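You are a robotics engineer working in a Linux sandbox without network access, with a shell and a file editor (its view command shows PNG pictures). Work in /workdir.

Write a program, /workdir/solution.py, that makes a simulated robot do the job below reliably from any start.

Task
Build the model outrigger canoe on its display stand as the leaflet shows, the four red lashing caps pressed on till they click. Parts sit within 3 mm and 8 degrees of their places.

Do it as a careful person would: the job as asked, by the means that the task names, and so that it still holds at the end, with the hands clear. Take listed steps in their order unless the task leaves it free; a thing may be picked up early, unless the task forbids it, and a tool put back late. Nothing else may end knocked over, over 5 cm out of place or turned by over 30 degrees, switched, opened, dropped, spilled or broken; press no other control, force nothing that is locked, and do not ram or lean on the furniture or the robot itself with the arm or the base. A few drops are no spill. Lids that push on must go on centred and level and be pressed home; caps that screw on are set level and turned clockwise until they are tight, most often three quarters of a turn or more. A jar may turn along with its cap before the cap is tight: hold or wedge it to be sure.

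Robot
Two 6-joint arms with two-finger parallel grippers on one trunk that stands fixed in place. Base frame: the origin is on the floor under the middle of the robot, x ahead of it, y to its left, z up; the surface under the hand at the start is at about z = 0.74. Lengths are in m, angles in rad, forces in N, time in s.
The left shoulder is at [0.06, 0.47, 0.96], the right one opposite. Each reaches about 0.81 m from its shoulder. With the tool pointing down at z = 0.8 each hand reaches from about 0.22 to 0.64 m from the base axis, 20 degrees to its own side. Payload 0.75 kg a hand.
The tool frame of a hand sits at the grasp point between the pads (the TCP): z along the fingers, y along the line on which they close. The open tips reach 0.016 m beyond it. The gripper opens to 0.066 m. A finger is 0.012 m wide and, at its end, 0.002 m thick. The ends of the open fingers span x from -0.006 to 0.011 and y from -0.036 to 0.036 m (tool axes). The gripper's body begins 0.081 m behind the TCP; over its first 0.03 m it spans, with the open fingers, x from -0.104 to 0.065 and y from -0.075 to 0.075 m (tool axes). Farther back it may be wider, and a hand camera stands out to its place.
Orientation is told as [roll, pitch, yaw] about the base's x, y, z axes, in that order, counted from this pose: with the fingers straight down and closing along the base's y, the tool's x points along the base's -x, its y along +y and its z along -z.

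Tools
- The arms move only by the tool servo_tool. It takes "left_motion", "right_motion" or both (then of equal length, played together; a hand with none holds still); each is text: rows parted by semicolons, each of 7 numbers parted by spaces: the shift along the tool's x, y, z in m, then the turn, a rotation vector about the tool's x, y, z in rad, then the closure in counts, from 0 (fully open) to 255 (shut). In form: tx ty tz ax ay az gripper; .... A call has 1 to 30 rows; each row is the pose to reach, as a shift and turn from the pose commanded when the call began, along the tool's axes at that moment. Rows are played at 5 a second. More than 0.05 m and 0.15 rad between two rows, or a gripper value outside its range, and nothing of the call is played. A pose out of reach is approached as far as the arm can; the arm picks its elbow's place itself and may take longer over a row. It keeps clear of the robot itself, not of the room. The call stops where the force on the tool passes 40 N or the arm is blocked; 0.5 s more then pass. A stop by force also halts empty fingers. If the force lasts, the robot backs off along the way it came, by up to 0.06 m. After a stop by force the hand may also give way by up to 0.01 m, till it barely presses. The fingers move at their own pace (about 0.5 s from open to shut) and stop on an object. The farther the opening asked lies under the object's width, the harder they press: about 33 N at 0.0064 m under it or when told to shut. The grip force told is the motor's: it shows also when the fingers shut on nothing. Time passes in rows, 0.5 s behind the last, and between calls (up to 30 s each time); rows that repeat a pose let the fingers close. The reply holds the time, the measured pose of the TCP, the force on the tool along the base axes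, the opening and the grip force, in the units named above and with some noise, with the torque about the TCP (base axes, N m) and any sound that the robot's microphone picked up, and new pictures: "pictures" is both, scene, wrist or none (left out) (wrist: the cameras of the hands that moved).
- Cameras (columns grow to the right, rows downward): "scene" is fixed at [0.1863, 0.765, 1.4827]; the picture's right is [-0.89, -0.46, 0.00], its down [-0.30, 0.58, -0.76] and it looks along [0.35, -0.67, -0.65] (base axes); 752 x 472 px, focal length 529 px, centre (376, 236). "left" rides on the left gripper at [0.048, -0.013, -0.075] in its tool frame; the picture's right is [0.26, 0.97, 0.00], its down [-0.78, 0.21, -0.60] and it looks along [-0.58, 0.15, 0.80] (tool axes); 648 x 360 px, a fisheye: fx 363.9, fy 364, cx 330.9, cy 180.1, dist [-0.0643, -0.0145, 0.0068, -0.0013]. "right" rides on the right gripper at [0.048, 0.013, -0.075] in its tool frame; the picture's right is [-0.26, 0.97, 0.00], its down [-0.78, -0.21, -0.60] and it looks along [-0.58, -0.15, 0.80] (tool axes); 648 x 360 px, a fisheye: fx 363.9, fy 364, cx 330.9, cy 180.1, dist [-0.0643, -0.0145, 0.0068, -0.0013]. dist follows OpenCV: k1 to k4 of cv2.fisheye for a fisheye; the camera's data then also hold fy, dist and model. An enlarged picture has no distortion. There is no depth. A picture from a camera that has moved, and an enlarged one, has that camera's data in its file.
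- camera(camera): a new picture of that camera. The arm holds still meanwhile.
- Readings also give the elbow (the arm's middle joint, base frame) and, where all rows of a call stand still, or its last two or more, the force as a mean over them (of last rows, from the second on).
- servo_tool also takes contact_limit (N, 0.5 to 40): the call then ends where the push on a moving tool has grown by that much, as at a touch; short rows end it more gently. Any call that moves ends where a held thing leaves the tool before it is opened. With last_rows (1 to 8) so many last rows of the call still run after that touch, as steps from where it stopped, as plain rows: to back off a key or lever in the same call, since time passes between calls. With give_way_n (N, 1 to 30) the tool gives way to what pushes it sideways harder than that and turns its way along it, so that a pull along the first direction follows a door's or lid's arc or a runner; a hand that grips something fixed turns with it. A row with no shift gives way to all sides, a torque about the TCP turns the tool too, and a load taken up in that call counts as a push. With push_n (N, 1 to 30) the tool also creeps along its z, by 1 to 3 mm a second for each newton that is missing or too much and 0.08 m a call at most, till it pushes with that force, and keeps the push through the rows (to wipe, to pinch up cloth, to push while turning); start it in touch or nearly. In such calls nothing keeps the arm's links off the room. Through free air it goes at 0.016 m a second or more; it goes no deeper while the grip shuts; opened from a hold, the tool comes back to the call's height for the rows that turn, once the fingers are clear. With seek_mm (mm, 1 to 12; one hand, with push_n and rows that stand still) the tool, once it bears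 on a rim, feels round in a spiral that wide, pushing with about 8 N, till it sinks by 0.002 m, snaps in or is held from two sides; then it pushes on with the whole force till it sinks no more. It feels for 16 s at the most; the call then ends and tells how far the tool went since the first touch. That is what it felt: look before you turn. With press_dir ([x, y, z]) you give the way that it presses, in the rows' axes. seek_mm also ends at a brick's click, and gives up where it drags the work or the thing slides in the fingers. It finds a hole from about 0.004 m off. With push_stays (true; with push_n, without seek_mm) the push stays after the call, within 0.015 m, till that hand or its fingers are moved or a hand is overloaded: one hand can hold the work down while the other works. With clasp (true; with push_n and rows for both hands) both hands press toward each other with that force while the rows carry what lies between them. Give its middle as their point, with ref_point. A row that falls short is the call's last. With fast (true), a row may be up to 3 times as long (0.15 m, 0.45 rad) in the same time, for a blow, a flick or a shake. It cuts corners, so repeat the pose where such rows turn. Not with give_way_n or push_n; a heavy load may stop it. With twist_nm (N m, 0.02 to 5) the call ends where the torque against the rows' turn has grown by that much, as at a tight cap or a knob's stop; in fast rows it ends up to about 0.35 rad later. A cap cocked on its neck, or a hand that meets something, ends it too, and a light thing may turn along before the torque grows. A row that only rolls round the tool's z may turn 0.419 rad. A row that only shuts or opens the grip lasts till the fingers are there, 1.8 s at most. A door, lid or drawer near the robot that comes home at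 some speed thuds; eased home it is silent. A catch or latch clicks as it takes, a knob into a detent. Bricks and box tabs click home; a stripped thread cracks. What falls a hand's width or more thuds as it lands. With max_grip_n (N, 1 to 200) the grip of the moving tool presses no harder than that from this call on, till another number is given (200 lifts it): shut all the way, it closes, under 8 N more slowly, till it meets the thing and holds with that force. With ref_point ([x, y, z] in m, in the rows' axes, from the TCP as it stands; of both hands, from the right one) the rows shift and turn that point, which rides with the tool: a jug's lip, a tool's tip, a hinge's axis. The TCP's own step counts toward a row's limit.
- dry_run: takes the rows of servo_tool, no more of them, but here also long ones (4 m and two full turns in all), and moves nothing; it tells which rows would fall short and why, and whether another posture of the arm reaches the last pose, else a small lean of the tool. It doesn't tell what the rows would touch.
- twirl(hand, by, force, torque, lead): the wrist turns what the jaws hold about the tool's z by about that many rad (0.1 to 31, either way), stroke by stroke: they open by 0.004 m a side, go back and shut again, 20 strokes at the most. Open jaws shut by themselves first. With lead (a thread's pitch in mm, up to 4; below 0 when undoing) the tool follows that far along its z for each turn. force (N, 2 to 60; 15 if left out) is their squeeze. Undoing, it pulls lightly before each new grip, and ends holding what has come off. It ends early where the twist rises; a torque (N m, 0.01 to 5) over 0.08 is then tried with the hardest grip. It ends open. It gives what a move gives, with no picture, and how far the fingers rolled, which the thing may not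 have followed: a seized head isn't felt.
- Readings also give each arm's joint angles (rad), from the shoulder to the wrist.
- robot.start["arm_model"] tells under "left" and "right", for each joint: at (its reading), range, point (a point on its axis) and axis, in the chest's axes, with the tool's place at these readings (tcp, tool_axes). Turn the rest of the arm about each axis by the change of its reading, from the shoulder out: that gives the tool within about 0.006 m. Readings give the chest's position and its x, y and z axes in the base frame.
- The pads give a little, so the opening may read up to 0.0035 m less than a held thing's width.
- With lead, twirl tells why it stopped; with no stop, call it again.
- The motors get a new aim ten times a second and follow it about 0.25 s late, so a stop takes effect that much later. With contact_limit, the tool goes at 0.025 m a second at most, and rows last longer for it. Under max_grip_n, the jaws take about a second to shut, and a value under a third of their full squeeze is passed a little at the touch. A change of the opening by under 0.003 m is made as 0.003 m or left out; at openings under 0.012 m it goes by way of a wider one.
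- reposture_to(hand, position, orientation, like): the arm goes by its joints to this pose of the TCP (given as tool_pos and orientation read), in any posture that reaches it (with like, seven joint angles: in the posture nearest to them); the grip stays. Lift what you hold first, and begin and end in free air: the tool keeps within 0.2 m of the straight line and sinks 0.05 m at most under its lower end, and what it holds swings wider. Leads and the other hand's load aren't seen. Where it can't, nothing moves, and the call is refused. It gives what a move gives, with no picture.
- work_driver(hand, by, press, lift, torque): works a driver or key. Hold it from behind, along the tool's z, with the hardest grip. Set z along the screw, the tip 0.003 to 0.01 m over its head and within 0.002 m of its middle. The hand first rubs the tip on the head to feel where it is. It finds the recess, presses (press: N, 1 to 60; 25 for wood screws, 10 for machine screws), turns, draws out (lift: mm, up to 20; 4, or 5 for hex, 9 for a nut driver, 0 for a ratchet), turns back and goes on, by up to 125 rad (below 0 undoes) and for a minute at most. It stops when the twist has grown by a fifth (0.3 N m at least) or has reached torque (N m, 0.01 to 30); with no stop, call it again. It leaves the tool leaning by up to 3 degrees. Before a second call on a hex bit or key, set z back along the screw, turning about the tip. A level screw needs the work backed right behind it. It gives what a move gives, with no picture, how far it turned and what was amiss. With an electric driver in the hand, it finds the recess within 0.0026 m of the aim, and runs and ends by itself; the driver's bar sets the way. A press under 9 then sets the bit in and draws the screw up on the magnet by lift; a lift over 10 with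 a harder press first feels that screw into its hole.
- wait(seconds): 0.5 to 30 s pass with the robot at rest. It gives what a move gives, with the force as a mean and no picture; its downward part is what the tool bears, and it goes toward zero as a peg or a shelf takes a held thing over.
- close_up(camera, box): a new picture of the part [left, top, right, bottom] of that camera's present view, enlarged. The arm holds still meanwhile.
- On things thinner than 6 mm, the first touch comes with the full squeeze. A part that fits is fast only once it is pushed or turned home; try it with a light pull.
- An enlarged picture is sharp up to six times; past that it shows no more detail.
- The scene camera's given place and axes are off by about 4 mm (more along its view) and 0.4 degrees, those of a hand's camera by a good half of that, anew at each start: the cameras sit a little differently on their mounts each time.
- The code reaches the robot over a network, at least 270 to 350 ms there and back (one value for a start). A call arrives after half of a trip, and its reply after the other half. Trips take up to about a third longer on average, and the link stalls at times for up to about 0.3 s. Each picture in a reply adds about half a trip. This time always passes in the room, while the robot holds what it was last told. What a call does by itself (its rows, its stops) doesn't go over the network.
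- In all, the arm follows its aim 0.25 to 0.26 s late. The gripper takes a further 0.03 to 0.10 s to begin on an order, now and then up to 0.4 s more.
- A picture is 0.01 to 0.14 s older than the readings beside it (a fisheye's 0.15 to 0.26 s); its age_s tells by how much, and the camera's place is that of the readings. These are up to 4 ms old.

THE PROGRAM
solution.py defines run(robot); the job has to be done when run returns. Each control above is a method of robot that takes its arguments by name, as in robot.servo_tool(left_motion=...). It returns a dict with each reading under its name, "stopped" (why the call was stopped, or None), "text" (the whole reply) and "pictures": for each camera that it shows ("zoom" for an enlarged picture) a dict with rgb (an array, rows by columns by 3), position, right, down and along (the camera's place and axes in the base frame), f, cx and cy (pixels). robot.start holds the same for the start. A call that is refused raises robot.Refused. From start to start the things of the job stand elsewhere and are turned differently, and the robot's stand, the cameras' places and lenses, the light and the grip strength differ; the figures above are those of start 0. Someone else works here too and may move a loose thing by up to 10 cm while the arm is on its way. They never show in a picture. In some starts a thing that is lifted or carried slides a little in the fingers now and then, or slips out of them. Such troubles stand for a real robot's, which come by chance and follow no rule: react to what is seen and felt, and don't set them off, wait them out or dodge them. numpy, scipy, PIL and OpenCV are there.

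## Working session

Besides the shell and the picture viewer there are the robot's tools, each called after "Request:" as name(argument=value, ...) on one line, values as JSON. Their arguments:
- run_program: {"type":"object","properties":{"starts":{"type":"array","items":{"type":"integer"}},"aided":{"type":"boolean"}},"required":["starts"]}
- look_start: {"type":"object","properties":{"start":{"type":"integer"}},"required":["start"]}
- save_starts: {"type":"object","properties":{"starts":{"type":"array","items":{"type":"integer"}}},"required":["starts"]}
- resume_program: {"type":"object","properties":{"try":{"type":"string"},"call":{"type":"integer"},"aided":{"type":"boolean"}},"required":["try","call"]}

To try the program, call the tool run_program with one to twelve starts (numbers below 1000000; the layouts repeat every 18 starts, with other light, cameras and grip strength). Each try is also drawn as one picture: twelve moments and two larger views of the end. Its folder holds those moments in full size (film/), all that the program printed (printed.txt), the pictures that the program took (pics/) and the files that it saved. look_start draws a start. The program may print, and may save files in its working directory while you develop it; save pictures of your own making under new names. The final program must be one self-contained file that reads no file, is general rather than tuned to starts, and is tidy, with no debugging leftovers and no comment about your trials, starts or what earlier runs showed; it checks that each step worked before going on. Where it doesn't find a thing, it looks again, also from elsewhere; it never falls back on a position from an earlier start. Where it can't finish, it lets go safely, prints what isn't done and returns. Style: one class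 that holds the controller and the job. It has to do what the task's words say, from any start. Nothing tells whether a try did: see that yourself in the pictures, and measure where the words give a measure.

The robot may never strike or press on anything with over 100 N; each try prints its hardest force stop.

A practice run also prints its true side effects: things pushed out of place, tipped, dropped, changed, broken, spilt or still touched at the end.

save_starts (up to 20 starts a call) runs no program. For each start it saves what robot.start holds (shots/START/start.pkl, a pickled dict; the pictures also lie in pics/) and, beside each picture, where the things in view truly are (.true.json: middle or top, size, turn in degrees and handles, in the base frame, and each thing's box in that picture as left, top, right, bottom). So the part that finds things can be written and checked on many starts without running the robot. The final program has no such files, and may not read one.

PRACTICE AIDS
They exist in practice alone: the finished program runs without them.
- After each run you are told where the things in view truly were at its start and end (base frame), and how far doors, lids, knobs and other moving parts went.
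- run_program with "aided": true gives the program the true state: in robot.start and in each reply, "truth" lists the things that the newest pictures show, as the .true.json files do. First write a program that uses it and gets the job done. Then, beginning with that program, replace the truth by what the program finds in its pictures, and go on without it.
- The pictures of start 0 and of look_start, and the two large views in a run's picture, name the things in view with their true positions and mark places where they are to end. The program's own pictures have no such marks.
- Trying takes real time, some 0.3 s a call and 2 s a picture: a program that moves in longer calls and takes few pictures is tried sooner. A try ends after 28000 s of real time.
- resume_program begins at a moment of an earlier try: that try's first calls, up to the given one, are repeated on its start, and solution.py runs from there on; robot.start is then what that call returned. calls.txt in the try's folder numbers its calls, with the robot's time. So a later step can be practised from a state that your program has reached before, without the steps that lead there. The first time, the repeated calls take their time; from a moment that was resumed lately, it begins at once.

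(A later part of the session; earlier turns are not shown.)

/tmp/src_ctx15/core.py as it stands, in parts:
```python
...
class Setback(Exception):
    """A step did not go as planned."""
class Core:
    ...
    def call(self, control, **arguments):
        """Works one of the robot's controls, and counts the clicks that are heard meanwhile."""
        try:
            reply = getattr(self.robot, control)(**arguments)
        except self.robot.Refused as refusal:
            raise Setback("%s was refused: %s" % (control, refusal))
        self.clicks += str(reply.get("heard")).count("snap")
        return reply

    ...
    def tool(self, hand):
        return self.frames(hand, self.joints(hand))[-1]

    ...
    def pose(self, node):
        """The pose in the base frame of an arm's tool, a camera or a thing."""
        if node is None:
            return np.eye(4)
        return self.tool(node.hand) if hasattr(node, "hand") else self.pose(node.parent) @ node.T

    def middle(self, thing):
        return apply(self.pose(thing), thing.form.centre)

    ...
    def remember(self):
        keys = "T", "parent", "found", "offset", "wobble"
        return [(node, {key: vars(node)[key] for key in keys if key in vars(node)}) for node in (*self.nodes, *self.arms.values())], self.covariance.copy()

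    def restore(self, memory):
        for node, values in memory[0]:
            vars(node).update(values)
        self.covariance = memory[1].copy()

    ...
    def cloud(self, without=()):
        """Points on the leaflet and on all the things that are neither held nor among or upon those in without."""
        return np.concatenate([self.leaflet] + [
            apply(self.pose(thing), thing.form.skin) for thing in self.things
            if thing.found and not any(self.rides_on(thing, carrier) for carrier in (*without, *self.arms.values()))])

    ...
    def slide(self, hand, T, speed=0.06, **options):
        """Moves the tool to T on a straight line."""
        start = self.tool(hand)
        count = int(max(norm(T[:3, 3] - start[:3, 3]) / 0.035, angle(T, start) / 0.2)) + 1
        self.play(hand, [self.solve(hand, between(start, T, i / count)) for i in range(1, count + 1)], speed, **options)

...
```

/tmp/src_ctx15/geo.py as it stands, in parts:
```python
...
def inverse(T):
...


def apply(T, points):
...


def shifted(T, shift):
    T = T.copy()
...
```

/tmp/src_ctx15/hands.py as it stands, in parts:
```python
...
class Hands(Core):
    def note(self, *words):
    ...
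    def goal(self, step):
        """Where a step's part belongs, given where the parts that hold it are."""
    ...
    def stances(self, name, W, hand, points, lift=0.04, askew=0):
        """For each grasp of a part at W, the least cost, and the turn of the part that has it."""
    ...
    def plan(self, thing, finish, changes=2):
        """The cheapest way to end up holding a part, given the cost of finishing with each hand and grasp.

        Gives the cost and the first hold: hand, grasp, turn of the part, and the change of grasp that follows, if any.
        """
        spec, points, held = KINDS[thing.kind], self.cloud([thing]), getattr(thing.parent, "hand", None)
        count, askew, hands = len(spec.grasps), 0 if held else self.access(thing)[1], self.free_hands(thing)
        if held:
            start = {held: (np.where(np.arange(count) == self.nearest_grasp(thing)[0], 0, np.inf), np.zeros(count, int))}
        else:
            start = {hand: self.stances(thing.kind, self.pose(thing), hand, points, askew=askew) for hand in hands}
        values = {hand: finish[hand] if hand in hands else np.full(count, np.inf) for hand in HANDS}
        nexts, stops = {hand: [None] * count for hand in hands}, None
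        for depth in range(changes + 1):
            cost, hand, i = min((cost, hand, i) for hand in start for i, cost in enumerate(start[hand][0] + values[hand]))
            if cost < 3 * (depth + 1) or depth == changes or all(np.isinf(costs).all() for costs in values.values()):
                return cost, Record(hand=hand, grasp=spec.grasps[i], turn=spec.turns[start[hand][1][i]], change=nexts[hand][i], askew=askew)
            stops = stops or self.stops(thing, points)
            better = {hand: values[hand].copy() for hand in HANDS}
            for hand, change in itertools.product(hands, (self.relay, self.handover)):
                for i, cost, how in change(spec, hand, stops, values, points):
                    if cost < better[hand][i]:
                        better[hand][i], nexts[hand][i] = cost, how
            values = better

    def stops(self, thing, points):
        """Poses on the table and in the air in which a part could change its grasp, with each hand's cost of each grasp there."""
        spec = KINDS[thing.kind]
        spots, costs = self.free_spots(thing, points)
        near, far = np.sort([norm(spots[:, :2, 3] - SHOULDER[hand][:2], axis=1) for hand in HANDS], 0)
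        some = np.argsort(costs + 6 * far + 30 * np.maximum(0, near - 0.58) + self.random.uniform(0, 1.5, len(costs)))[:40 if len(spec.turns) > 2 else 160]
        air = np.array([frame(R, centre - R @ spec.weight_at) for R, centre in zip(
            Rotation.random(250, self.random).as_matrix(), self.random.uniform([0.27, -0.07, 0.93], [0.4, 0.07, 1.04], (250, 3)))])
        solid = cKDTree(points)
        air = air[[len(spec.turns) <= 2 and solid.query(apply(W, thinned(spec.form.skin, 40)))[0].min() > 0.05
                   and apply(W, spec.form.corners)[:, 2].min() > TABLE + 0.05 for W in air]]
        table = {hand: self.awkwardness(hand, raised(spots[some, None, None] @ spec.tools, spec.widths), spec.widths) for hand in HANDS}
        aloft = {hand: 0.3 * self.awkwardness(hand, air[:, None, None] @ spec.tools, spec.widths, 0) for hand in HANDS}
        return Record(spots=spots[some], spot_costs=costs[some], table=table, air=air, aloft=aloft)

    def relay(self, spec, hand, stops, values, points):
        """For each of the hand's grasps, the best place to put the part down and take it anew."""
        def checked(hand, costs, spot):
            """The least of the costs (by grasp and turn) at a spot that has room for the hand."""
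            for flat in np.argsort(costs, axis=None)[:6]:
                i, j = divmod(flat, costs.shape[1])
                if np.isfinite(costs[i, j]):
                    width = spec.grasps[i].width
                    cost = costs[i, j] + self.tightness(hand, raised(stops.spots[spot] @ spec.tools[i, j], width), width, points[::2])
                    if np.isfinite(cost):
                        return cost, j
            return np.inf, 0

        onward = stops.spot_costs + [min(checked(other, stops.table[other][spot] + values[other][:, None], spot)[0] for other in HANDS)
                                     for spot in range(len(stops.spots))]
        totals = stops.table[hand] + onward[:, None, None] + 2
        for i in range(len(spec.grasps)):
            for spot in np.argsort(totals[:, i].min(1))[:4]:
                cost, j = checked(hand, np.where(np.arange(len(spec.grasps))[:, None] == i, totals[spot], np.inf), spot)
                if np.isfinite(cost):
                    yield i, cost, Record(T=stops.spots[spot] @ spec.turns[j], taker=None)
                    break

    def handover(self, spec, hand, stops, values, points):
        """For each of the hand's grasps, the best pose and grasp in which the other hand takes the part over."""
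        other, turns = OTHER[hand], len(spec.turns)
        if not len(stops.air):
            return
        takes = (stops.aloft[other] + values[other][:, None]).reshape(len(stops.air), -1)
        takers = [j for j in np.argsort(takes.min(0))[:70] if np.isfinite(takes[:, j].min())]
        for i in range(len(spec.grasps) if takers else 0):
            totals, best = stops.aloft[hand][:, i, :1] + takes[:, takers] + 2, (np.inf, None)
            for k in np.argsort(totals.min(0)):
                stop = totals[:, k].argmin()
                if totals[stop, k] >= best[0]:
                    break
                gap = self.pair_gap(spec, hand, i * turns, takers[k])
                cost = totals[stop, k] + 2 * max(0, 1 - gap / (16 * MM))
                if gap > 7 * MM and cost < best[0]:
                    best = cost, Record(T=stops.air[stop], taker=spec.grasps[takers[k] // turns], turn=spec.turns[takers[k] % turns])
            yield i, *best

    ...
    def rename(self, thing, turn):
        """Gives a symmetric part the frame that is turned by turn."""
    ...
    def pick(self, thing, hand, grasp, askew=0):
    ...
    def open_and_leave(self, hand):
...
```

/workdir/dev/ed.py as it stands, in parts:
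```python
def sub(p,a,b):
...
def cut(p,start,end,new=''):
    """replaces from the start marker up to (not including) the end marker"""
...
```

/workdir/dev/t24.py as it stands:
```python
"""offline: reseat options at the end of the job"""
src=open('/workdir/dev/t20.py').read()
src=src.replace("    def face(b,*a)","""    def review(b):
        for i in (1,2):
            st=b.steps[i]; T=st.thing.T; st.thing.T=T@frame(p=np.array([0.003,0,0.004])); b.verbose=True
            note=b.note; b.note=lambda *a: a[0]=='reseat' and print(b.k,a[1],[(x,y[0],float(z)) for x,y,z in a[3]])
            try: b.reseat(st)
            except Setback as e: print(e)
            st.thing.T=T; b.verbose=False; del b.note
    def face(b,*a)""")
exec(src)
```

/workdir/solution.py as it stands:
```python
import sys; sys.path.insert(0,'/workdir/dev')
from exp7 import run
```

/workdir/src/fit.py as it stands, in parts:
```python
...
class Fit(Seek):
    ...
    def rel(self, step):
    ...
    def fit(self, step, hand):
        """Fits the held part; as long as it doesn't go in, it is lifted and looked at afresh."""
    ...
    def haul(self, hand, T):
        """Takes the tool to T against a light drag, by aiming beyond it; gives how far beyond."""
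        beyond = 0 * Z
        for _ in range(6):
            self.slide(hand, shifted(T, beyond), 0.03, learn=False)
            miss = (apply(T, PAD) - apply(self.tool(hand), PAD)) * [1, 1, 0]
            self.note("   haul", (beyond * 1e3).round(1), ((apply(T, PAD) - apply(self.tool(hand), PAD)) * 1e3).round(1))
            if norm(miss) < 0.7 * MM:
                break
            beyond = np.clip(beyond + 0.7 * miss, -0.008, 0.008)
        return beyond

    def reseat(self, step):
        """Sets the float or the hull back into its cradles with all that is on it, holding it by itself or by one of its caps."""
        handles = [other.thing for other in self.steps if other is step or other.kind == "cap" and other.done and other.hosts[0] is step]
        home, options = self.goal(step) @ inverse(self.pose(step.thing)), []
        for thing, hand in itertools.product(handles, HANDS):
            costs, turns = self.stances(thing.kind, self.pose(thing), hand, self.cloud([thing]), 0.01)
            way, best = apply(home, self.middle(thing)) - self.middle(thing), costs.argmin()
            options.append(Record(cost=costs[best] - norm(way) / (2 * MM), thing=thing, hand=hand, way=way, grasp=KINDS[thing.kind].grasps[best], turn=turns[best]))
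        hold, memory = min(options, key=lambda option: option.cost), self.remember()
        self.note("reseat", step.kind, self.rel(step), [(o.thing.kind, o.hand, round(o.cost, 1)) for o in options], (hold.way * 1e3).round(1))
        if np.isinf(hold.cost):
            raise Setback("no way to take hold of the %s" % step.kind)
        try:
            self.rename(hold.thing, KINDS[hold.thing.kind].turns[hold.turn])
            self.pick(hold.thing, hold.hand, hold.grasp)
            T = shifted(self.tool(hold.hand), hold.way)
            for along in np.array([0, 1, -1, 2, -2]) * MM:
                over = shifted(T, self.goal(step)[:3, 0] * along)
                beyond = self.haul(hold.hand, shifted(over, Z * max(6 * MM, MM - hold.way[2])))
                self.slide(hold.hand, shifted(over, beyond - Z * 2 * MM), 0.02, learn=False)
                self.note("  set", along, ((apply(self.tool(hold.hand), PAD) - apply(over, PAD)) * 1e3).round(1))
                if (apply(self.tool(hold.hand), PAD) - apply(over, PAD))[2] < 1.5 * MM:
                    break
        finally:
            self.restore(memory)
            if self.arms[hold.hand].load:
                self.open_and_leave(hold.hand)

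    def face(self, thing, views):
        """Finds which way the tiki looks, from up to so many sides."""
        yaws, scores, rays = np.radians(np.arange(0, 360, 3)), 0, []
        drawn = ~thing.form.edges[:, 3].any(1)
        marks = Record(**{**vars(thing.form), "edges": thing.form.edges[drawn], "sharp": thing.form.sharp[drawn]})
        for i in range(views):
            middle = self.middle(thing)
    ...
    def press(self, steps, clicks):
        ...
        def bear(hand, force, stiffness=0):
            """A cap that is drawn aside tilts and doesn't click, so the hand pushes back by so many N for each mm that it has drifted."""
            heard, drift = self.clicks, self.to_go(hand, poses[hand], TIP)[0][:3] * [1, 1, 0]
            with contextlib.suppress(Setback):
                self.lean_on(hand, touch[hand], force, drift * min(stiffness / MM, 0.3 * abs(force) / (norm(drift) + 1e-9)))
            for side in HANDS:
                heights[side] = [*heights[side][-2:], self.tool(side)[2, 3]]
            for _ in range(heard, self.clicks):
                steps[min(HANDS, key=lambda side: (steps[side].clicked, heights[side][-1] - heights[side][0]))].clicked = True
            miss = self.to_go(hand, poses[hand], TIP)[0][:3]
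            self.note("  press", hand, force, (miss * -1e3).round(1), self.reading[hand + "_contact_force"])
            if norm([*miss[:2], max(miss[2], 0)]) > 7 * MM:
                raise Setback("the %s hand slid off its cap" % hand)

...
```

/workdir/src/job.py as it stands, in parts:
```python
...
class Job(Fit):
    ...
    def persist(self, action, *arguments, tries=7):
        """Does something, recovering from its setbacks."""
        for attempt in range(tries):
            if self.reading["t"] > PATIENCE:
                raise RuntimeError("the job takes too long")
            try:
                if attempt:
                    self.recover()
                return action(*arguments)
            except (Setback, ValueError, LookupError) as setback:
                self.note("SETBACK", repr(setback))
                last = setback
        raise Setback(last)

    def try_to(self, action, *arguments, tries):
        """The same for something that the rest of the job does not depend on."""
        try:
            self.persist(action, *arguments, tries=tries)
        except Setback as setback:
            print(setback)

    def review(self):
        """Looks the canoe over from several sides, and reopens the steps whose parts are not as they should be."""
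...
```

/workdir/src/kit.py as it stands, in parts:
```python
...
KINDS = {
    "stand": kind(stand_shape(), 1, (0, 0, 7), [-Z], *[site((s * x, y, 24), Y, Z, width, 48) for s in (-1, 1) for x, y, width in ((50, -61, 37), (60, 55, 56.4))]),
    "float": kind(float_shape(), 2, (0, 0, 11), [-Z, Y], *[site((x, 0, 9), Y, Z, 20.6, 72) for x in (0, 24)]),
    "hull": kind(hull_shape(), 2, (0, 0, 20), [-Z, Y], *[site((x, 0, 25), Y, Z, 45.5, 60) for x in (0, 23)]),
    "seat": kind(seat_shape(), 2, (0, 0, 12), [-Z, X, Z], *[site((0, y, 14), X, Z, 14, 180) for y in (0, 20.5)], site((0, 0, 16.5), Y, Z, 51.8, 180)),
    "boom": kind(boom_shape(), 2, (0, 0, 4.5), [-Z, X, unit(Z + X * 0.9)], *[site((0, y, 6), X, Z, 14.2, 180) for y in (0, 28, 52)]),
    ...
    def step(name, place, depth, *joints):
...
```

```bash
cd /workdir; grep -l "'pop'" runs/*/log.txt; grep -h "heard" runs/04[16]*/log.txt | grep -o "'heard': '[^']*'" | sort | uniq -c; grep "review cap" runs/048_start57/log.txt | cut -c1-80 | sed -n 5,22p; cd dev; export OMP_NUM_THREADS=1 OPENBLAS_NUM_THREADS=1; export PYTHONPATH=$PYTHONPATH:/workdir/dev; python devkit.py 048_start57 "[1333,1334,1364,1365,1400,1402,1531,1532,1533]" 4 400
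```

```text
runs/038_start50/log.txt
runs/048_start57/log.txt
      1 'heard': 'pop, pop'
     62 'heard': 'snap'
      1 'heard': 'thud'
      1 'heard': 'thud, thud'
      1 'heard': 'thud, thud, thud, thud'
[1364 2417s] review cap 0.77 [-0.4 -0.3  0.1  0.2 -1.1 -1.1]
[1365 2417s] review cap 0.79 [-0.4  0.3 -0.9 -0.3 -0.8 -1.7]
[1366 2417s] review cap nan [ 0.3 -0.3 -0.1  1.7 -1.  -0.9]
[1367 2417s] review cap 0.81 [-0.2  0.1 -0.8  1.7 -0.8 -0.5]
[1380 2441s] review cap 0.83 [ 0.7 -0.6 -1.   2.8 -0.5 -0.6]
[1428 2518s] review cap 0.16 [-0.3  0.9 -0.2  0.7 -0.7 -0.3]
[1429 2518s] review cap 0.76 [-0.1 -0.3 -1.  -0.1 -0.2 -1.1]
[1430 2518s] review cap 0.76 [ 1.  -0.5 -1.7  1.9 -0.8 -1.3]
[1431 2518s] review cap 0.78 [ 1.4 -0.5 -1.8  1.4 -0.9  0.1]
[1443 2540s] review cap 0.27 [-0.1  0.9 -0.3  0.6 -0.8 -0.3]
[1448 2551s] review cap 0.28 [-0.1  0.8 -0.2  0.6 -0.7 -0.3]
[1452 2563s] review cap 0.3 [-0.1  0.7 -0.1  0.6 -0.8 -0.4]
[1456 2574s] review cap 0.19 [-0.1  0.6 -0.1  0.6 -0.8 -0.4]
[1460 2587s] review cap 0.46 [ 3.  -3.4 -2.6  0.7 -0.2 -0.7]
[1495 2648s] review cap nan [ 3.4 -1.9 -2.7  0.4 -0.3  0. ]
[1496 2648s] review cap 0.74 [ 0.6 -0.2 -1.4 -0.5 -0.3 -0.7]
[1497 2648s] review cap 0.77 [-0.1 -0.4 -1.4  1.4 -1.1 -1.3]
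[1498 2648s] review cap 0.77 [ 0.6 -0.6 -1.5  1.  -0.9  0.7]
```

View /workdir/v/a.png

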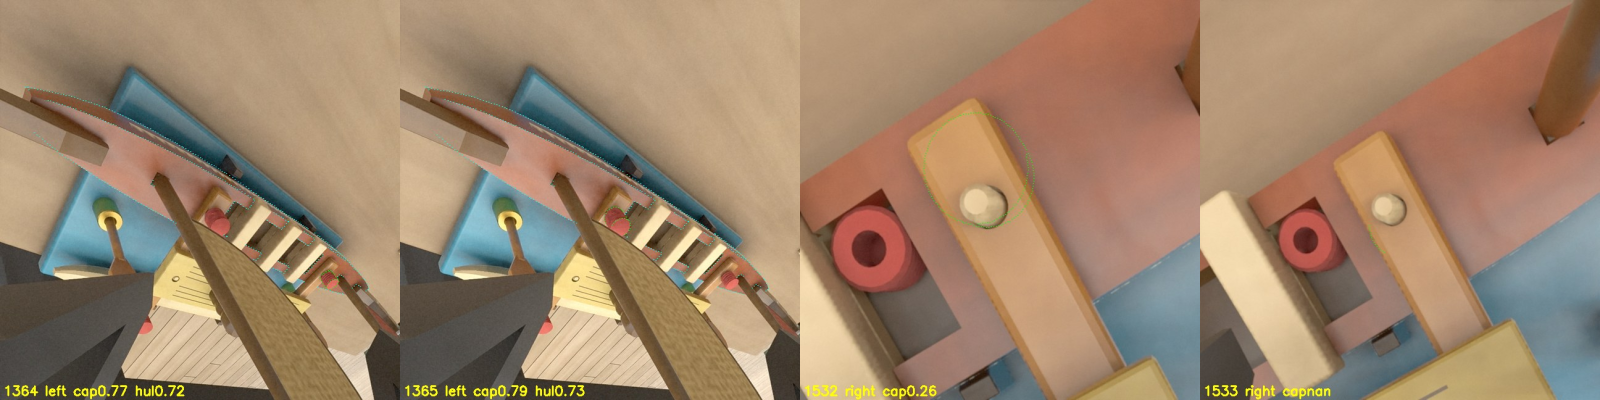

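```bash
cd /workdir; grep -n "pop" runs/04[16]*/log.txt runs/038_start50/log.txt | cut -c1-150;  grep -n -B6 -A3 "pop" runs/04[16]*/log.txt | cut -c1-170
```

```text
runs/041_start64/log.txt:566:   !! 1168 servo_tool {'heard': 'pop, pop'}
runs/038_start50/log.txt:468:   !! 902 servo_tool {'heard': 'pop'}
runs/041_start64/log.txt-560-[1154 1979s] recheck stand True True
runs/041_start64/log.txt-561-[1154 1979s] plan 2.52 right [  0.   0. 137.] [-0.407  0.    -0.914] None
runs/041_start64/log.txt-562-[1158 1988s]   REGAIN small_sail [0.48 0.5 ] [0.52 0.5 ] [ 0.1 -0.  -0.3 -0.5 -0.6 -0.1]
runs/041_start64/log.txt-563-[1160 1988s]   insp [nan nan] [0.37 0.28] rel [ 3.8 10.1 33.8  0.  -0.1  1.9]
runs/041_start64/log.txt-564-[1164 1996s]   REGAIN small_sail [0.52 0.38] [0.68 0.39] [ -1.6   0.2   8.7 -20.9  41.  649.3]
runs/041_start64/log.txt-565-[1166 1996s]   insp [ nan 0.56] [0.36 0.29] rel [ 0.6 -6.3 41.3 -1.   0.7 35.7]
runs/041_start64/log.txt:566:   !! 1168 servo_tool {'heard': 'pop, pop'}
runs/041_start64/log.txt-567-   !! 1169 servo_tool {'heard': 'thud, thud'}
runs/041_start64/log.txt-568-[1171 2012s]   REGAIN small_sail [0.81 0.49] [0.64 0.5 ] [ 0.7  0.4 -1.  35.1 -9.3 20.1]
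runs/041_start64/log.txt-569-[1173 2012s]   insp [ nan 0.13] [0.3 0.3] rel [ 5.9  4.8 31.7  1.7 -1.9  1.2]
```

```bash
cd /workdir; export OMP_NUM_THREADS=1 OPENBLAS_NUM_THREADS=1; export PYTHONPATH=$PYTHONPATH:/workdir/dev; python - <<'E'
from ed import *
sub('src/core.py','''        """Works one of the robot's controls, and counts the clicks that are heard meanwhile."""''','''        """Works one of the robot's controls, and counts the caps that are heard to click on or pop off meanwhile."""''')
sub('src/core.py','''        self.clicks += str(reply.get("heard")).count("snap")
''','''        sounds = str(reply.get("heard"))
        self.clicks += sounds.count("snap") - sounds.count("pop")
''')
cut('src/fit.py','    def reseat(self, step):','    def face(','''    def reseat(self, step):
        """Sets the float or the hull back into its cradles with all that is on it, holding it by itself or by one of its caps.

        The float is lifted for that; the hull is slid, since its weight could pull a cap off.
        """
        handles = [other.thing for other in self.steps if other is step or other.kind == "cap" and other.done and other.hosts[0] is step]
        home, options = self.goal(step) @ inverse(self.pose(step.thing)), []
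        for thing, hand in itertools.product(handles, HANDS):
            costs, turns = self.stances(thing.kind, self.pose(thing), hand, self.cloud([thing]), 0.01)
            way, best = apply(home, self.middle(thing)) - self.middle(thing), costs.argmin()
            options.append(Record(cost=costs[best] - norm(way) / (2 * MM), thing=thing, hand=hand, way=way, grasp=best, turn=turns[best]))
        hold, memory, clicks = min(options, key=lambda option: option.cost), self.remember(), self.clicks
        self.note("reseat", step.kind, self.rel(step), [(o.thing.kind, o.hand, round(o.cost, 1)) for o in options], (hold.way * 1e3).round(1))
        if np.isinf(hold.cost):
            raise Setback("no way to take hold of the %s" % step.kind)
        spec, hand, lift = KINDS[hold.thing.kind], hold.hand, max(MM - hold.way[2], 6 * MM * (step.kind == "float"))
        try:
            self.rename(hold.thing, spec.turns[hold.turn])
            self.pick(hold.thing, hand, spec.grasps[hold.grasp])
            T = shifted(self.tool(hand), hold.way)
            for along in np.array([0, 1, -1, 2, -2]) * MM:
                over = shifted(T, self.goal(step)[:3, 0] * along)
                beyond = self.haul(hand, shifted(over, Z * lift))
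                self.slide(hand, shifted(over, beyond - Z * 2 * MM), 0.02, learn=False)
                self.note("  set", along, ((apply(self.tool(hand), PAD) - apply(over, PAD)) * 1e3).round(1))
                if (apply(self.tool(hand), PAD) - apply(over, PAD))[2] < 1.5 * MM or self.clicks < clicks:
                    break
        finally:
            self.restore(memory)
            hold.thing.step.clicked &= self.clicks >= clicks
            if self.arms[hand].load:
                self.open_and_leave(hand)

''')
sub('src/fit.py','beyond = np.clip(beyond + 0.7 * miss, -0.008, 0.008)','beyond = np.clip(beyond + 0.7 * miss, -0.01, 0.01)')
sub('src/job.py','''                self.note("SETBACK", repr(setback))
                last = setback
''','''                self.note("SETBACK", repr(setback))
                print("At %.0f s: %s" % (self.reading["t"], setback))
                last = setback
''')
sub('src/job.py','''        try:
            self.persist(action, *arguments, tries=tries)
        except Setback as setback:
            print(setback)
''','''        with contextlib.suppress(Setback):
            self.persist(action, *arguments, tries=tries)
''')
sub('src/hands.py','def handover(self, spec, hand, stops, values, points):','def handover(self, spec, hand, stops, values):')
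sub('src/hands.py','def relay(self, spec, hand, stops, values, points):','def relay(self, spec, hand, stops, values):')
sub('src/hands.py','width, points[::2])','width, stops.points[::2])')
sub('src/hands.py','change(spec, hand, stops, values, points)','change(spec, hand, stops, values)')
sub('src/hands.py','return Record(spots=spots[some], spot_costs=costs[some], table=table, air=air, aloft=aloft)','return Record(points=points, spots=spots[some], spot_costs=costs[some], table=table, air=air, aloft=aloft)')
E
python dev/build.py; cd dev; (python t20.py 3 > /tmp/a.txt 2>&1 & python t24.py 16 > /tmp/b.txt 2>&1; wait); cat /tmp/a.txt /tmp/b.txt | cut -c1-300; cd ..; python -c "import solution; print('ok')"; python -m pyflakes solution.py 2>&1 | head
```

```text
dups set() lines 2951 longest 182
3 64s sim 1233 [385.  30.] -90 undone 0 park cap|park boom|seat 5.42 R|askew seat 0.3|boom 2.57 H|park small_sail|park large_sail|prow 3.34 H|prow 2.40 H|prow 6.44 H|prow 3.59 H|stern 3.58 H|blind paddle|large_sail 3.95 H|small_sail 7.06 H|small_sail 3.30 H
At 732 s: the prow has been drawn nearer
16 float [('float', 'l', inf), ('float', 'r', inf), ('cap', 'l', -2.1), ('cap', 'r', -2.6), ('cap', 'l', -2.6), ('cap', 'r', -2.5)]
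16 hull [('hull', 'l', inf), ('hull', 'r', inf), ('cap', 'l', -0.7), ('cap', 'r', -2.3), ('cap', 'l', inf), ('cap', 'r', inf)]
16 63s sim 1107 [385. -34.] -90 undone 0 park seat|park cap|rake prow right [-0.046 -0.024 -0.   ] [ 0.687 -0.151  0.755] 0.025|SETBACK Setback('the prow has been drawn nearer')|prow 6.52 H|askew prow -0.7|stern 3.50 H|paddle 3.71 H|small_sail 4.01 H
ok
python3.13: No module named pyflakes
```

Request:
run_program(starts=[77,85,69,71,72,73,81,83])

```text
start 77: the program ran to its end; ended at 2183 s after 1208 calls; force stops 0; side effects: none; picture: runs/049_start77/film.png
truly, at the start (base frame, m): canoe display stand middle [0.664, 0.179, 0.758], turned -5.0 degrees; canoe hull middle [0.369, 0.139, 0.769], turned -93.0 degrees; outrigger float middle [0.446, 0.17, 0.769], turned -92.0 degrees; outrigger boom middle [0.66, -0.055, 0.749], turned 72.0 degrees; outrigger boom middle [0.606, -0.234, 0.749], turned -98.0 degrees; canoe seat middle [0.558, -0.146, 0.751], turned 114.0 degrees; canoe seat middle [0.402, -0.169, 0.751], turned 63.0 degrees; canoe seat middle [0.517, -0.368, 0.751], turned -121.0 degrees; bamboo platform middle [0.598, -0.302, 0.756], turned 1.0 degrees; tiki figure middle [0.479, 0.386, 0.764], turned -34.0 degrees; little drum middle [0.346, 0.466, 0.755], turned 163.0 degrees; carved prow middle [0.671, 0.48, 0.746], turned -141.0 degrees; tall stern post middle [0.51, 0.512, 0.791], turned -90.0 degrees; paddle middle [0.435, 0.5, 0.799], turned -90.0 degrees; paddle middle [0.435, 0.42, 0.799], turned -90.0 degrees; large beige sail middle [0.61, 0.493, 0.873], turned -90.0 degrees
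truly, at the end (base frame, m): canoe display stand middle [0.397, 0.01, 0.758], turned 90.0 degrees; canoe hull middle [0.342, 0.009, 0.791], turned -90.0 degrees; outrigger float middle [0.458, 0.01, 0.791], turned 90.0 degrees; outrigger boom middle [0.401, -0.075, 0.811], turned -90.0 degrees; outrigger boom middle [0.4, 0.095, 0.811], turned 90.0 degrees; canoe seat middle [0.343, -0.036, 0.799], turned 90.0 degrees; canoe seat middle [0.342, 0.055, 0.799], turned 90.0 degrees; canoe seat middle [0.343, 0.01, 0.799], turned 90.0 degrees; bamboo platform middle [0.4, 0.01, 0.821], turned 90.0 degrees; tiki figure middle [0.4, -0.025, 0.845], turned 88.0 degrees; little drum middle [0.4, 0.046, 0.836], turned -77.0 degrees; carved prow middle [0.343, -0.196, 0.809], turned 90.0 degrees; tall stern post middle [0.342, 0.202, 0.833], turned 90.0 degrees; paddle middle [0.402, 0.134, 0.809], turned -92.0 degrees; paddle middle [0.403, -0.119, 0.809], turned 90.0 degrees; large beige sail middle [0.342, -0.071, 0.915], turned 90.0 degrees
At 1469 s: the left hand was stopped: stopped in row 7 (left hand): the held thing left the tool; the commanded pose is now the measured one
At 1806 s: the right hand was stopped: stopped in row 5 (right hand): the held thing left the tool; the commanded pose is now the measured one
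The canoe is built.

start 85: the program ran to its end; ended at 2096 s after 1246 calls; force stops 0; side effects: none; picture: runs/049_start85/film.png
truly, at the start (base frame, m): canoe display stand middle [0.646, 0.104, 0.758], turned 177.0 degrees; canoe hull middle [0.321, 0.063, 0.769], turned -90.0 degrees; outrigger float middle [0.41, 0.065, 0.769], turned -78.0 degrees; outrigger boom middle [0.405, -0.198, 0.749], turned -96.0 degrees; outrigger boom middle [0.54, -0.099, 0.749], turned -28.0 degrees; canoe seat middle [0.542, -0.202, 0.751], turned -73.0 degrees; canoe seat middle [0.348, -0.292, 0.751], turned 18.0 degrees; canoe seat middle [0.633, -0.417, 0.751], turned -95.0 degrees; bamboo platform middle [0.538, -0.277, 0.749], turned -9.0 degrees; tiki figure middle [0.501, 0.231, 0.764], turned 87.0 degrees; little drum middle [0.266, 0.076, 0.755], turned -19.0 degrees; carved prow middle [0.323, 0.529, 0.746], turned -163.0 degrees; tall stern post middle [0.46, 0.462, 0.791], turned -90.0 degrees; paddle middle [0.385, 0.45, 0.799], turned -90.0 degrees; paddle middle [0.385, 0.37, 0.799], turned -90.0 degrees; large beige sail middle [0.56, 0.443, 0.873], turned -90.0 degrees
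truly, at the end (base frame, m): canoe display stand middle [0.409, 0.019, 0.758], turned 93.0 degrees; canoe hull middle [0.355, 0.017, 0.791], turned -86.0 degrees; outrigger float middle [0.471, 0.023, 0.791], turned -87.0 degrees; outrigger boom middle [0.407, 0.105, 0.811], turned 93.0 degrees; outrigger boom middle [0.418, -0.065, 0.811], turned 92.0 degrees; canoe seat middle [0.355, 0.017, 0.799], turned -86.0 degrees; canoe seat middle [0.352, 0.063, 0.799], turned -86.0 degrees; canoe seat middle [0.358, -0.029, 0.799], turned -87.0 degrees; bamboo platform middle [0.413, 0.02, 0.821], turned 94.0 degrees; tiki figure middle [0.415, -0.016, 0.845], turned 96.0 degrees; little drum middle [0.41, 0.057, 0.836], turned -15.0 degrees; carved prow middle [0.369, -0.188, 0.809], turned 94.0 degrees; tall stern post middle [0.342, 0.209, 0.833], turned 94.0 degrees; paddle middle [0.421, -0.109, 0.809], turned 92.0 degrees; paddle middle [0.408, 0.148, 0.809], turned 92.0 degrees; large beige sail middle [0.357, -0.063, 0.915], turned 94.0 degrees
At 321 s: the right hand was stopped: stopped in row 6 (right hand): the held thing left the tool; the commanded pose is now the measured one
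At 396 s: the stand is not where it was dragged
At 1315 s: the tiki does not sit right
The canoe is built.

start 69: the program ran to its end; ended at 3055 s after 1712 calls; force stops 0; side effects: none; picture: runs/049_start69/film.png
truly, at the start (base frame, m): canoe display stand middle [0.511, -0.008, 0.758], turned -91.0 degrees; canoe hull middle [0.303, -0.005, 0.769], turned 98.0 degrees; outrigger float middle [0.386, 0.0, 0.769], turned -90.0 degrees; outrigger boom middle [0.51, -0.221, 0.749], turned -88.0 degrees; outrigger boom middle [0.384, -0.52, 0.749], turned -92.0 degrees; canoe seat middle [0.653, -0.223, 0.751], turned 81.0 degrees; canoe seat middle [0.315, -0.338, 0.751], turned 176.0 degrees; canoe seat middle [0.309, -0.272, 0.751], turned 40.0 degrees; bamboo platform middle [0.579, -0.491, 0.749], turned -127.0 degrees; tiki figure middle [0.397, 0.438, 0.764], turned 91.0 degrees; little drum middle [0.676, 0.353, 0.755], turned 53.0 degrees; carved prow middle [0.655, 0.081, 0.746], turned -145.0 degrees; tall stern post middle [0.46, 0.412, 0.791], turned -90.0 degrees; paddle middle [0.385, 0.4, 0.799], turned -90.0 degrees; paddle middle [0.385, 0.32, 0.799], turned -90.0 degrees; large beige sail middle [0.56, 0.393, 0.873], turned -90.0 degrees
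truly, at the end (base frame, m): canoe display stand middle [0.39, 0.015, 0.758], turned -88.0 degrees; canoe hull middle [0.444, 0.017, 0.791], turned 92.0 degrees; outrigger float middle [0.328, 0.013, 0.791], turned -88.0 degrees; outrigger boom middle [0.384, 0.1, 0.811], turned -88.0 degrees; outrigger boom middle [0.39, -0.069, 0.811], turned 92.0 degrees; canoe seat middle [0.444, 0.017, 0.799], turned 92.0 degrees; canoe seat middle [0.446, -0.029, 0.799], turned 92.0 degrees; canoe seat middle [0.296, -0.28, 0.751], turned 43.0 degrees; bamboo platform middle [0.387, 0.015, 0.821], turned -88.0 degrees; tiki figure middle [0.386, 0.051, 0.845], turned -88.0 degrees; little drum middle [0.388, -0.021, 0.836], turned 51.0 degrees; carved prow middle [0.436, 0.223, 0.809], turned -88.0 degrees; tall stern post middle [0.452, -0.175, 0.833], turned -88.0 degrees; paddle middle [0.384, 0.142, 0.809], turned 91.0 degrees; paddle middle [0.388, -0.113, 0.809], turned 91.0 degrees; large beige sail middle [0.442, 0.097, 0.915], turned -88.0 degrees
At 852 s: found no seat
At 1161 s: found no seat
At 1443 s: found no seat
At 1443 s: the seat is gone
At 1443 s: the seat is gone
At 1443 s: the seat is gone
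At 1443 s: the seat is gone
At 1443 s: the seat is gone
At 2042 s: the tiki does not sit right
At 2074 s: the tiki is fast in its joints
At 2306 s: the prow has been drawn nearer
At 2958 s: the seat is gone
At 2958 s: the seat is gone
At 2958 s: the seat is gone
At 2958 s: the seat is gone
At 2958 s: the seat is gone
At 2958 s: the seat is gone
At 2958 s: the seat is gone
At 2958 s: the seat is gone
At 3005 s: the seat is gone
At 3005 s: the seat is gone
At 3005 s: the seat is gone
At 3005 s: the seat is gone
At 3005 s: the seat is gone
At 3005 s: the seat is gone
At 3005 s: the seat is gone
At 3005 s: the seat is gone
Not done: seat

start 71: the program ran to its end; ended at 3107 s after 1462 calls; force stops 0; side effects: canoe mizzen on the floor; picture: runs/049_start71/film.png
truly, at the start (base frame, m): canoe display stand middle [0.536, 0.084, 0.758], turned -95.0 degrees; canoe hull middle [0.312, 0.164, 0.769], turned -94.0 degrees; outrigger float middle [0.397, 0.128, 0.769], turned -91.0 degrees; outrigger boom middle [0.556, -0.21, 0.749], turned -83.0 degrees; outrigger boom middle [0.638, -0.336, 0.749], turned 47.0 degrees; canoe seat middle [0.628, -0.117, 0.751], turned -170.0 degrees; canoe seat middle [0.374, -0.229, 0.751], turned -59.0 degrees; canoe seat middle [0.396, -0.428, 0.751], turned 171.0 degrees; bamboo platform middle [0.508, -0.436, 0.751], turned 81.0 degrees; tiki figure middle [0.644, 0.429, 0.764], turned -146.0 degrees; little drum middle [0.507, 0.282, 0.755], turned -80.0 degrees; carved prow middle [0.293, 0.427, 0.746], turned -124.0 degrees; tall stern post middle [0.46, 0.462, 0.791], turned -90.0 degrees; paddle middle [0.385, 0.45, 0.799], turned -90.0 degrees; paddle middle [0.385, 0.37, 0.799], turned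 -90.0 degrees; large beige sail middle [0.56, 0.443, 0.873], turned -90.0 degrees
truly, at the end (base frame, m): canoe display stand middle [0.339, 0.025, 0.758], turned -77.0 degrees; canoe hull middle [0.4, -0.002, 0.795], turned 101.0 degrees; outrigger float middle [0.276, 0.01, 0.793], turned 104.0 degrees; outrigger boom middle [0.35, -0.084, 0.818], turned -101.0 degrees; outrigger boom middle [0.308, 0.079, 0.818], turned 78.0 degrees; canoe seat middle [0.384, 0.042, 0.8], turned -79.0 degrees; canoe seat middle [0.392, -0.003, 0.798], turned -79.0 degrees; canoe seat middle [0.401, -0.049, 0.796], turned 101.0 degrees; bamboo platform middle [0.328, -0.003, 0.828], turned -76.0 degrees; tiki figure middle [0.316, 0.031, 0.851], turned -71.0 degrees; little drum middle [0.334, -0.038, 0.842], turned 132.0 degrees; carved prow middle [0.344, 0.196, 0.81], turned -78.0 degrees; tall stern post middle [0.399, -0.198, 0.805], turned -76.0 degrees; paddle middle [0.36, -0.104, 0.809], turned -77.0 degrees; paddle middle [0.308, 0.146, 0.809], turned 97.0 degrees; large beige sail middle [0.274, 0.063, 0.866], turned -79.0 degrees
At 1846 s: the small_sail is not where it was
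At 1882 s: the small_sail is not where it was
At 1906 s: the small_sail can't be made out in the hand
At 1914 s: the left hand was stopped: stopped in row 16 (left hand): the held thing left the tool; the commanded pose is now the measured one
At 2213 s: found no small_sail
At 2462 s: found no small_sail
At 2730 s: found no small_sail
At 2730 s: the small_sail is gone
At 2764 s: the hull has left its place
At 3099 s: found no hull
the hull has come off with other parts on it
Not done: float, hull, small_sail, click of a cap, click of a cap

start 72: the program ran to its end; ended at 1731 s after 1018 calls; force stops 0; side effects: none; picture: runs/049_start72/film.png
truly, at the start (base frame, m): canoe display stand middle [0.597, 0.037, 0.758], turned -78.0 degrees; canoe hull middle [0.36, -0.023, 0.769], turned -95.0 degrees; outrigger float middle [0.438, 0.028, 0.769], turned -91.0 degrees; outrigger boom middle [0.458, -0.419, 0.749], turned 173.0 degrees; outrigger boom middle [0.627, -0.251, 0.749], turned -101.0 degrees; canoe seat middle [0.63, -0.196, 0.751], turned 64.0 degrees; canoe seat middle [0.368, -0.351, 0.751], turned 56.0 degrees; canoe seat middle [0.672, -0.402, 0.751], turned -95.0 degrees; bamboo platform middle [0.652, -0.534, 0.749], turned -31.0 degrees; tiki figure middle [0.46, 0.272, 0.764], turned -43.0 degrees; little drum middle [0.367, 0.38, 0.755], turned 145.0 degrees; carved prow middle [0.384, 0.266, 0.746], turned 66.0 degrees; paddle middle [0.435, 0.4, 0.799], turned -90.0 degrees; paddle middle [0.435, 0.32, 0.799], turned -90.0 degrees; large beige sail middle [0.61, 0.393, 0.873], turned -90.0 degrees; small red sail middle [0.61, 0.276, 0.844], turned -90.0 degrees
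truly, at the end (base frame, m): canoe display stand middle [0.387, 0.006, 0.758], turned -88.0 degrees; canoe hull middle [0.44, 0.008, 0.791], turned -87.0 degrees; outrigger float middle [0.325, 0.004, 0.791], turned -88.0 degrees; outrigger boom middle [0.386, -0.078, 0.811], turned -88.0 degrees; outrigger boom middle [0.379, 0.092, 0.811], turned 92.0 degrees; canoe seat middle [0.438, 0.054, 0.799], turned 93.0 degrees; canoe seat middle [0.442, -0.038, 0.799], turned -87.0 degrees; canoe seat middle [0.44, 0.008, 0.799], turned 93.0 degrees; bamboo platform middle [0.382, 0.007, 0.821], turned 92.0 degrees; tiki figure middle [0.381, 0.043, 0.845], turned -87.0 degrees; little drum middle [0.383, -0.028, 0.836], turned 0.0 degrees; carved prow middle [0.431, 0.214, 0.809], turned -87.0 degrees; tall stern post middle [0.449, -0.184, 0.833], turned -87.0 degrees; paddle middle [0.386, -0.122, 0.809], turned -89.0 degrees; paddle middle [0.377, 0.134, 0.809], turned 90.0 degrees; large beige sail middle [0.437, 0.088, 0.915], turned -87.0 degrees
At 140 s: the stand is not where it was
The canoe is built.

start 73: the program ran to its end; ended at 2701 s after 1539 calls; force stops 9, the hardest at 50 N; side effects: none; picture: runs/049_start73/film.png
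truly, at the start (base frame, m): canoe display stand middle [0.642, 0.091, 0.758], turned -95.0 degrees; canoe hull middle [0.408, 0.067, 0.769], turned -93.0 degrees; outrigger float middle [0.484, 0.117, 0.769], turned -95.0 degrees; outrigger boom middle [0.711, -0.241, 0.749], turned -73.0 degrees; outrigger boom middle [0.448, -0.477, 0.749], turned 56.0 degrees; canoe seat middle [0.527, -0.167, 0.751], turned -110.0 degrees; canoe seat middle [0.441, -0.214, 0.751], turned -1.0 degrees; canoe seat middle [0.424, -0.309, 0.751], turned -173.0 degrees; bamboo platform middle [0.662, -0.444, 0.749], turned 148.0 degrees; tiki figure middle [0.604, 0.391, 0.764], turned 85.0 degrees; little drum middle [0.403, 0.512, 0.755], turned 40.0 degrees; carved prow middle [0.563, 0.315, 0.763], turned -90.0 degrees; tall stern post middle [0.56, 0.462, 0.791], turned -90.0 degrees; paddle middle [0.485, 0.45, 0.799], turned -90.0 degrees; paddle middle [0.485, 0.37, 0.799], turned -90.0 degrees; large beige sail middle [0.66, 0.443, 0.873], turned -90.0 degrees
truly, at the end (base frame, m): canoe display stand middle [0.448, 0.015, 0.758], turned -86.0 degrees; canoe hull middle [0.503, 0.019, 0.791], turned -86.0 degrees; outrigger float middle [0.387, 0.011, 0.791], turned -86.0 degrees; outrigger boom middle [0.439, 0.1, 0.811], turned 94.0 degrees; outrigger boom middle [0.451, -0.07, 0.811], turned -86.0 degrees; canoe seat middle [0.503, 0.019, 0.799], turned 94.0 degrees; canoe seat middle [0.506, -0.027, 0.799], turned 94.0 degrees; canoe seat middle [0.5, 0.065, 0.799], turned 94.0 degrees; bamboo platform middle [0.444, 0.015, 0.821], turned -86.0 degrees; tiki figure middle [0.442, 0.051, 0.845], turned -87.0 degrees; little drum middle [0.447, -0.02, 0.836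], turned 29.0 degrees; carved prow middle [0.489, 0.225, 0.809], turned -86.0 degrees; tall stern post middle [0.517, -0.173, 0.833], turned -86.0 degrees; paddle middle [0.433, 0.142, 0.809], turned 94.0 degrees; paddle middle [0.453, -0.112, 0.809], turned -87.0 degrees; large beige sail middle [0.496, 0.099, 0.915], turned -86.0 degrees
At 505 s: the seat is not where it was
At 1139 s: the right hand slid off its cap
At 1240 s: the left hand slid off its cap
At 1656 s: the tiki does not sit right
At 2139 s: the fingers did not close on the large_sail
At 2164 s: the large_sail can't be made out in the hand
At 2190 s: the large_sail can't be made out in the hand
At 2201 s: the large_sail can't be made out in the hand
At 2226 s: the large_sail can't be made out in the hand
At 2246 s: the large_sail can't be made out in the hand
At 2586 s: the small_sail did not go in
The canoe is built.

start 81: the program ran to its end; ended at 2370 s after 1434 calls; force stops 8, the hardest at 51 N; side effects: none; picture: runs/049_start81/film.png
truly, at the start (base frame, m): canoe display stand middle [0.633, 0.111, 0.758], turned -96.0 degrees; canoe hull middle [0.413, 0.052, 0.769], turned -90.0 degrees; outrigger float middle [0.475, 0.074, 0.769], turned -86.0 degrees; outrigger boom middle [0.674, -0.139, 0.749], turned -123.0 degrees; outrigger boom middle [0.566, -0.241, 0.749], turned 73.0 degrees; canoe seat middle [0.546, -0.096, 0.751], turned -88.0 degrees; canoe seat middle [0.552, -0.168, 0.751], turned 102.0 degrees; canoe seat middle [0.527, -0.364, 0.751], turned 102.0 degrees; bamboo platform middle [0.666, -0.415, 0.754], turned -124.0 degrees; tiki figure middle [0.606, 0.417, 0.764], turned -107.0 degrees; little drum middle [0.435, 0.518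, 0.755], turned 29.0 degrees; carved prow middle [0.424, 0.334, 0.746], turned 166.0 degrees; tall stern post middle [0.56, 0.462, 0.791], turned -90.0 degrees; paddle middle [0.485, 0.45, 0.799], turned -90.0 degrees; paddle middle [0.485, 0.37, 0.799], turned -90.0 degrees; large beige sail middle [0.66, 0.443, 0.873], turned -90.0 degrees
truly, at the end (base frame, m): canoe display stand middle [0.448, 0.016, 0.758], turned -87.0 degrees; canoe hull middle [0.502, 0.019, 0.791], turned -88.0 degrees; outrigger float middle [0.387, 0.012, 0.791], turned -88.0 degrees; outrigger boom middle [0.441, 0.1, 0.811], turned 93.0 degrees; outrigger boom middle [0.447, -0.07, 0.811], turned -87.0 degrees; canoe seat middle [0.502, 0.018, 0.799], turned 92.0 degrees; canoe seat middle [0.503, -0.027, 0.799], turned -88.0 degrees; canoe seat middle [0.5, 0.065, 0.799], turned 92.0 degrees; bamboo platform middle [0.445, 0.015, 0.821], turned -88.0 degrees; tiki figure middle [0.443, 0.051, 0.845], turned -87.0 degrees; little drum middle [0.446, -0.021, 0.836], turned 17.0 degrees; carved prow middle [0.495, 0.224, 0.809], turned -88.0 degrees; tall stern post middle [0.508, -0.174, 0.833], turned -88.0 degrees; paddle middle [0.436, 0.143, 0.809], turned -88.0 degrees; paddle middle [0.449, -0.112, 0.809], turned -87.0 degrees; large beige sail middle [0.506, 0.099, 0.915], turned -88.0 degrees
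At 674 s: the seat can't go in as it is held
At 2118 s: the small_sail is not where it was
At 2257 s: the small_sail did not go in
The canoe is built.

start 83: the program ran to its end; ended at 1764 s after 1007 calls; force stops 0; side effects: none; picture: runs/049_start83/film.png
truly, at the start (base frame, m): canoe display stand middle [0.544, -0.003, 0.758], turned 73.0 degrees; canoe hull middle [0.316, 0.079, 0.769], turned -87.0 degrees; outrigger float middle [0.386, 0.05, 0.769], turned -90.0 degrees; outrigger boom middle [0.577, -0.206, 0.749], turned -90.0 degrees; outrigger boom middle [0.352, -0.485, 0.749], turned -9.0 degrees; canoe seat middle [0.398, -0.225, 0.751], turned -1.0 degrees; canoe seat middle [0.36, -0.353, 0.751], turned -107.0 degrees; canoe seat middle [0.416, -0.319, 0.751], turned -167.0 degrees; bamboo platform middle [0.564, -0.373, 0.756], turned 1.0 degrees; tiki figure middle [0.583, 0.205, 0.764], turned -90.0 degrees; little drum middle [0.441, 0.213, 0.755], turned -82.0 degrees; carved prow middle [0.401, 0.548, 0.746], turned -113.0 degrees; tall stern post middle [0.46, 0.462, 0.791], turned -90.0 degrees; paddle middle [0.385, 0.45, 0.799], turned -90.0 degrees; paddle middle [0.385, 0.37, 0.799], turned -90.0 degrees; large beige sail middle [0.56, 0.443, 0.873], turned -90.0 degrees
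truly, at the end (base frame, m): canoe display stand middle [0.388, 0.002, 0.758], turned 88.0 degrees; canoe hull middle [0.334, 0.004, 0.791], turned -91.0 degrees; outrigger float middle [0.45, -0.001, 0.791], turned -92.0 degrees; outrigger boom middle [0.394, 0.086, 0.811], turned 88.0 degrees; outrigger boom middle [0.39, -0.084, 0.811], turned -92.0 degrees; canoe seat middle [0.333, -0.042, 0.799], turned -91.0 degrees; canoe seat middle [0.336, 0.05, 0.799], turned 88.0 degrees; canoe seat middle [0.334, 0.004, 0.799], turned -92.0 degrees; bamboo platform middle [0.392, 0.001, 0.821], turned 88.0 degrees; tiki figure middle [0.391, -0.035, 0.845], turned 87.0 degrees; little drum middle [0.393, 0.037, 0.836], turned -20.0 degrees; carved prow middle [0.329, -0.202, 0.809], turned 89.0 degrees; tall stern post middle [0.339, 0.196, 0.833], turned 89.0 degrees; paddle middle [0.399, 0.129, 0.809], turned 87.0 degrees; paddle middle [0.391, -0.124, 0.809], turned -94.0 degrees; large beige sail middle [0.332, -0.076, 0.915], turned 89.0 degrees
The canoe is built.
```

```bash
cd /workdir; cp solution.py dev/solution_049.py; ls runs/049_start69 runs/049_start69/film runs/049_start71/film; ls runs/049_start69/pics | head -20; ls runs/049_start69/pics | wc -l; du -sh runs/049_start69; df -h /workdir | tail -1
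```

```text
runs/049_start69:
calls.txt
film
film.png
pics
printed.txt
solution.py

runs/049_start69/film:
00_0s.png
01_84s.png
02_135s.png
03_290s.png
04_561s.png
05_772s.png
06_1065s.png
07_1321s.png
08_1806s.png
09_2471s.png
10_2740s.png
11_3055s.png

runs/049_start71/film:
00_0s.png
01_75s.png
02_132s.png
03_270s.png
04_524s.png
05_800s.png
06_984s.png
07_1354s.png
08_1863s.png
09_2416s.png
10_2685s.png
11_3107s.png
000_left.json
000_left.png
000_right.json
000_right.png
000_scene.json
000_scene.png
008_zoom.json
008_zoom.png
011_zoom.json
011_zoom.png
012_zoom.json
012_zoom.png
013_zoom.json
013_zoom.png
014_zoom.json
014_zoom.png
015_zoom.json
015_zoom.png
018_zoom.json
018_zoom.png
1726
457M	runs/049_start69
/dev/vda        252G   20G   62G  25% /
```

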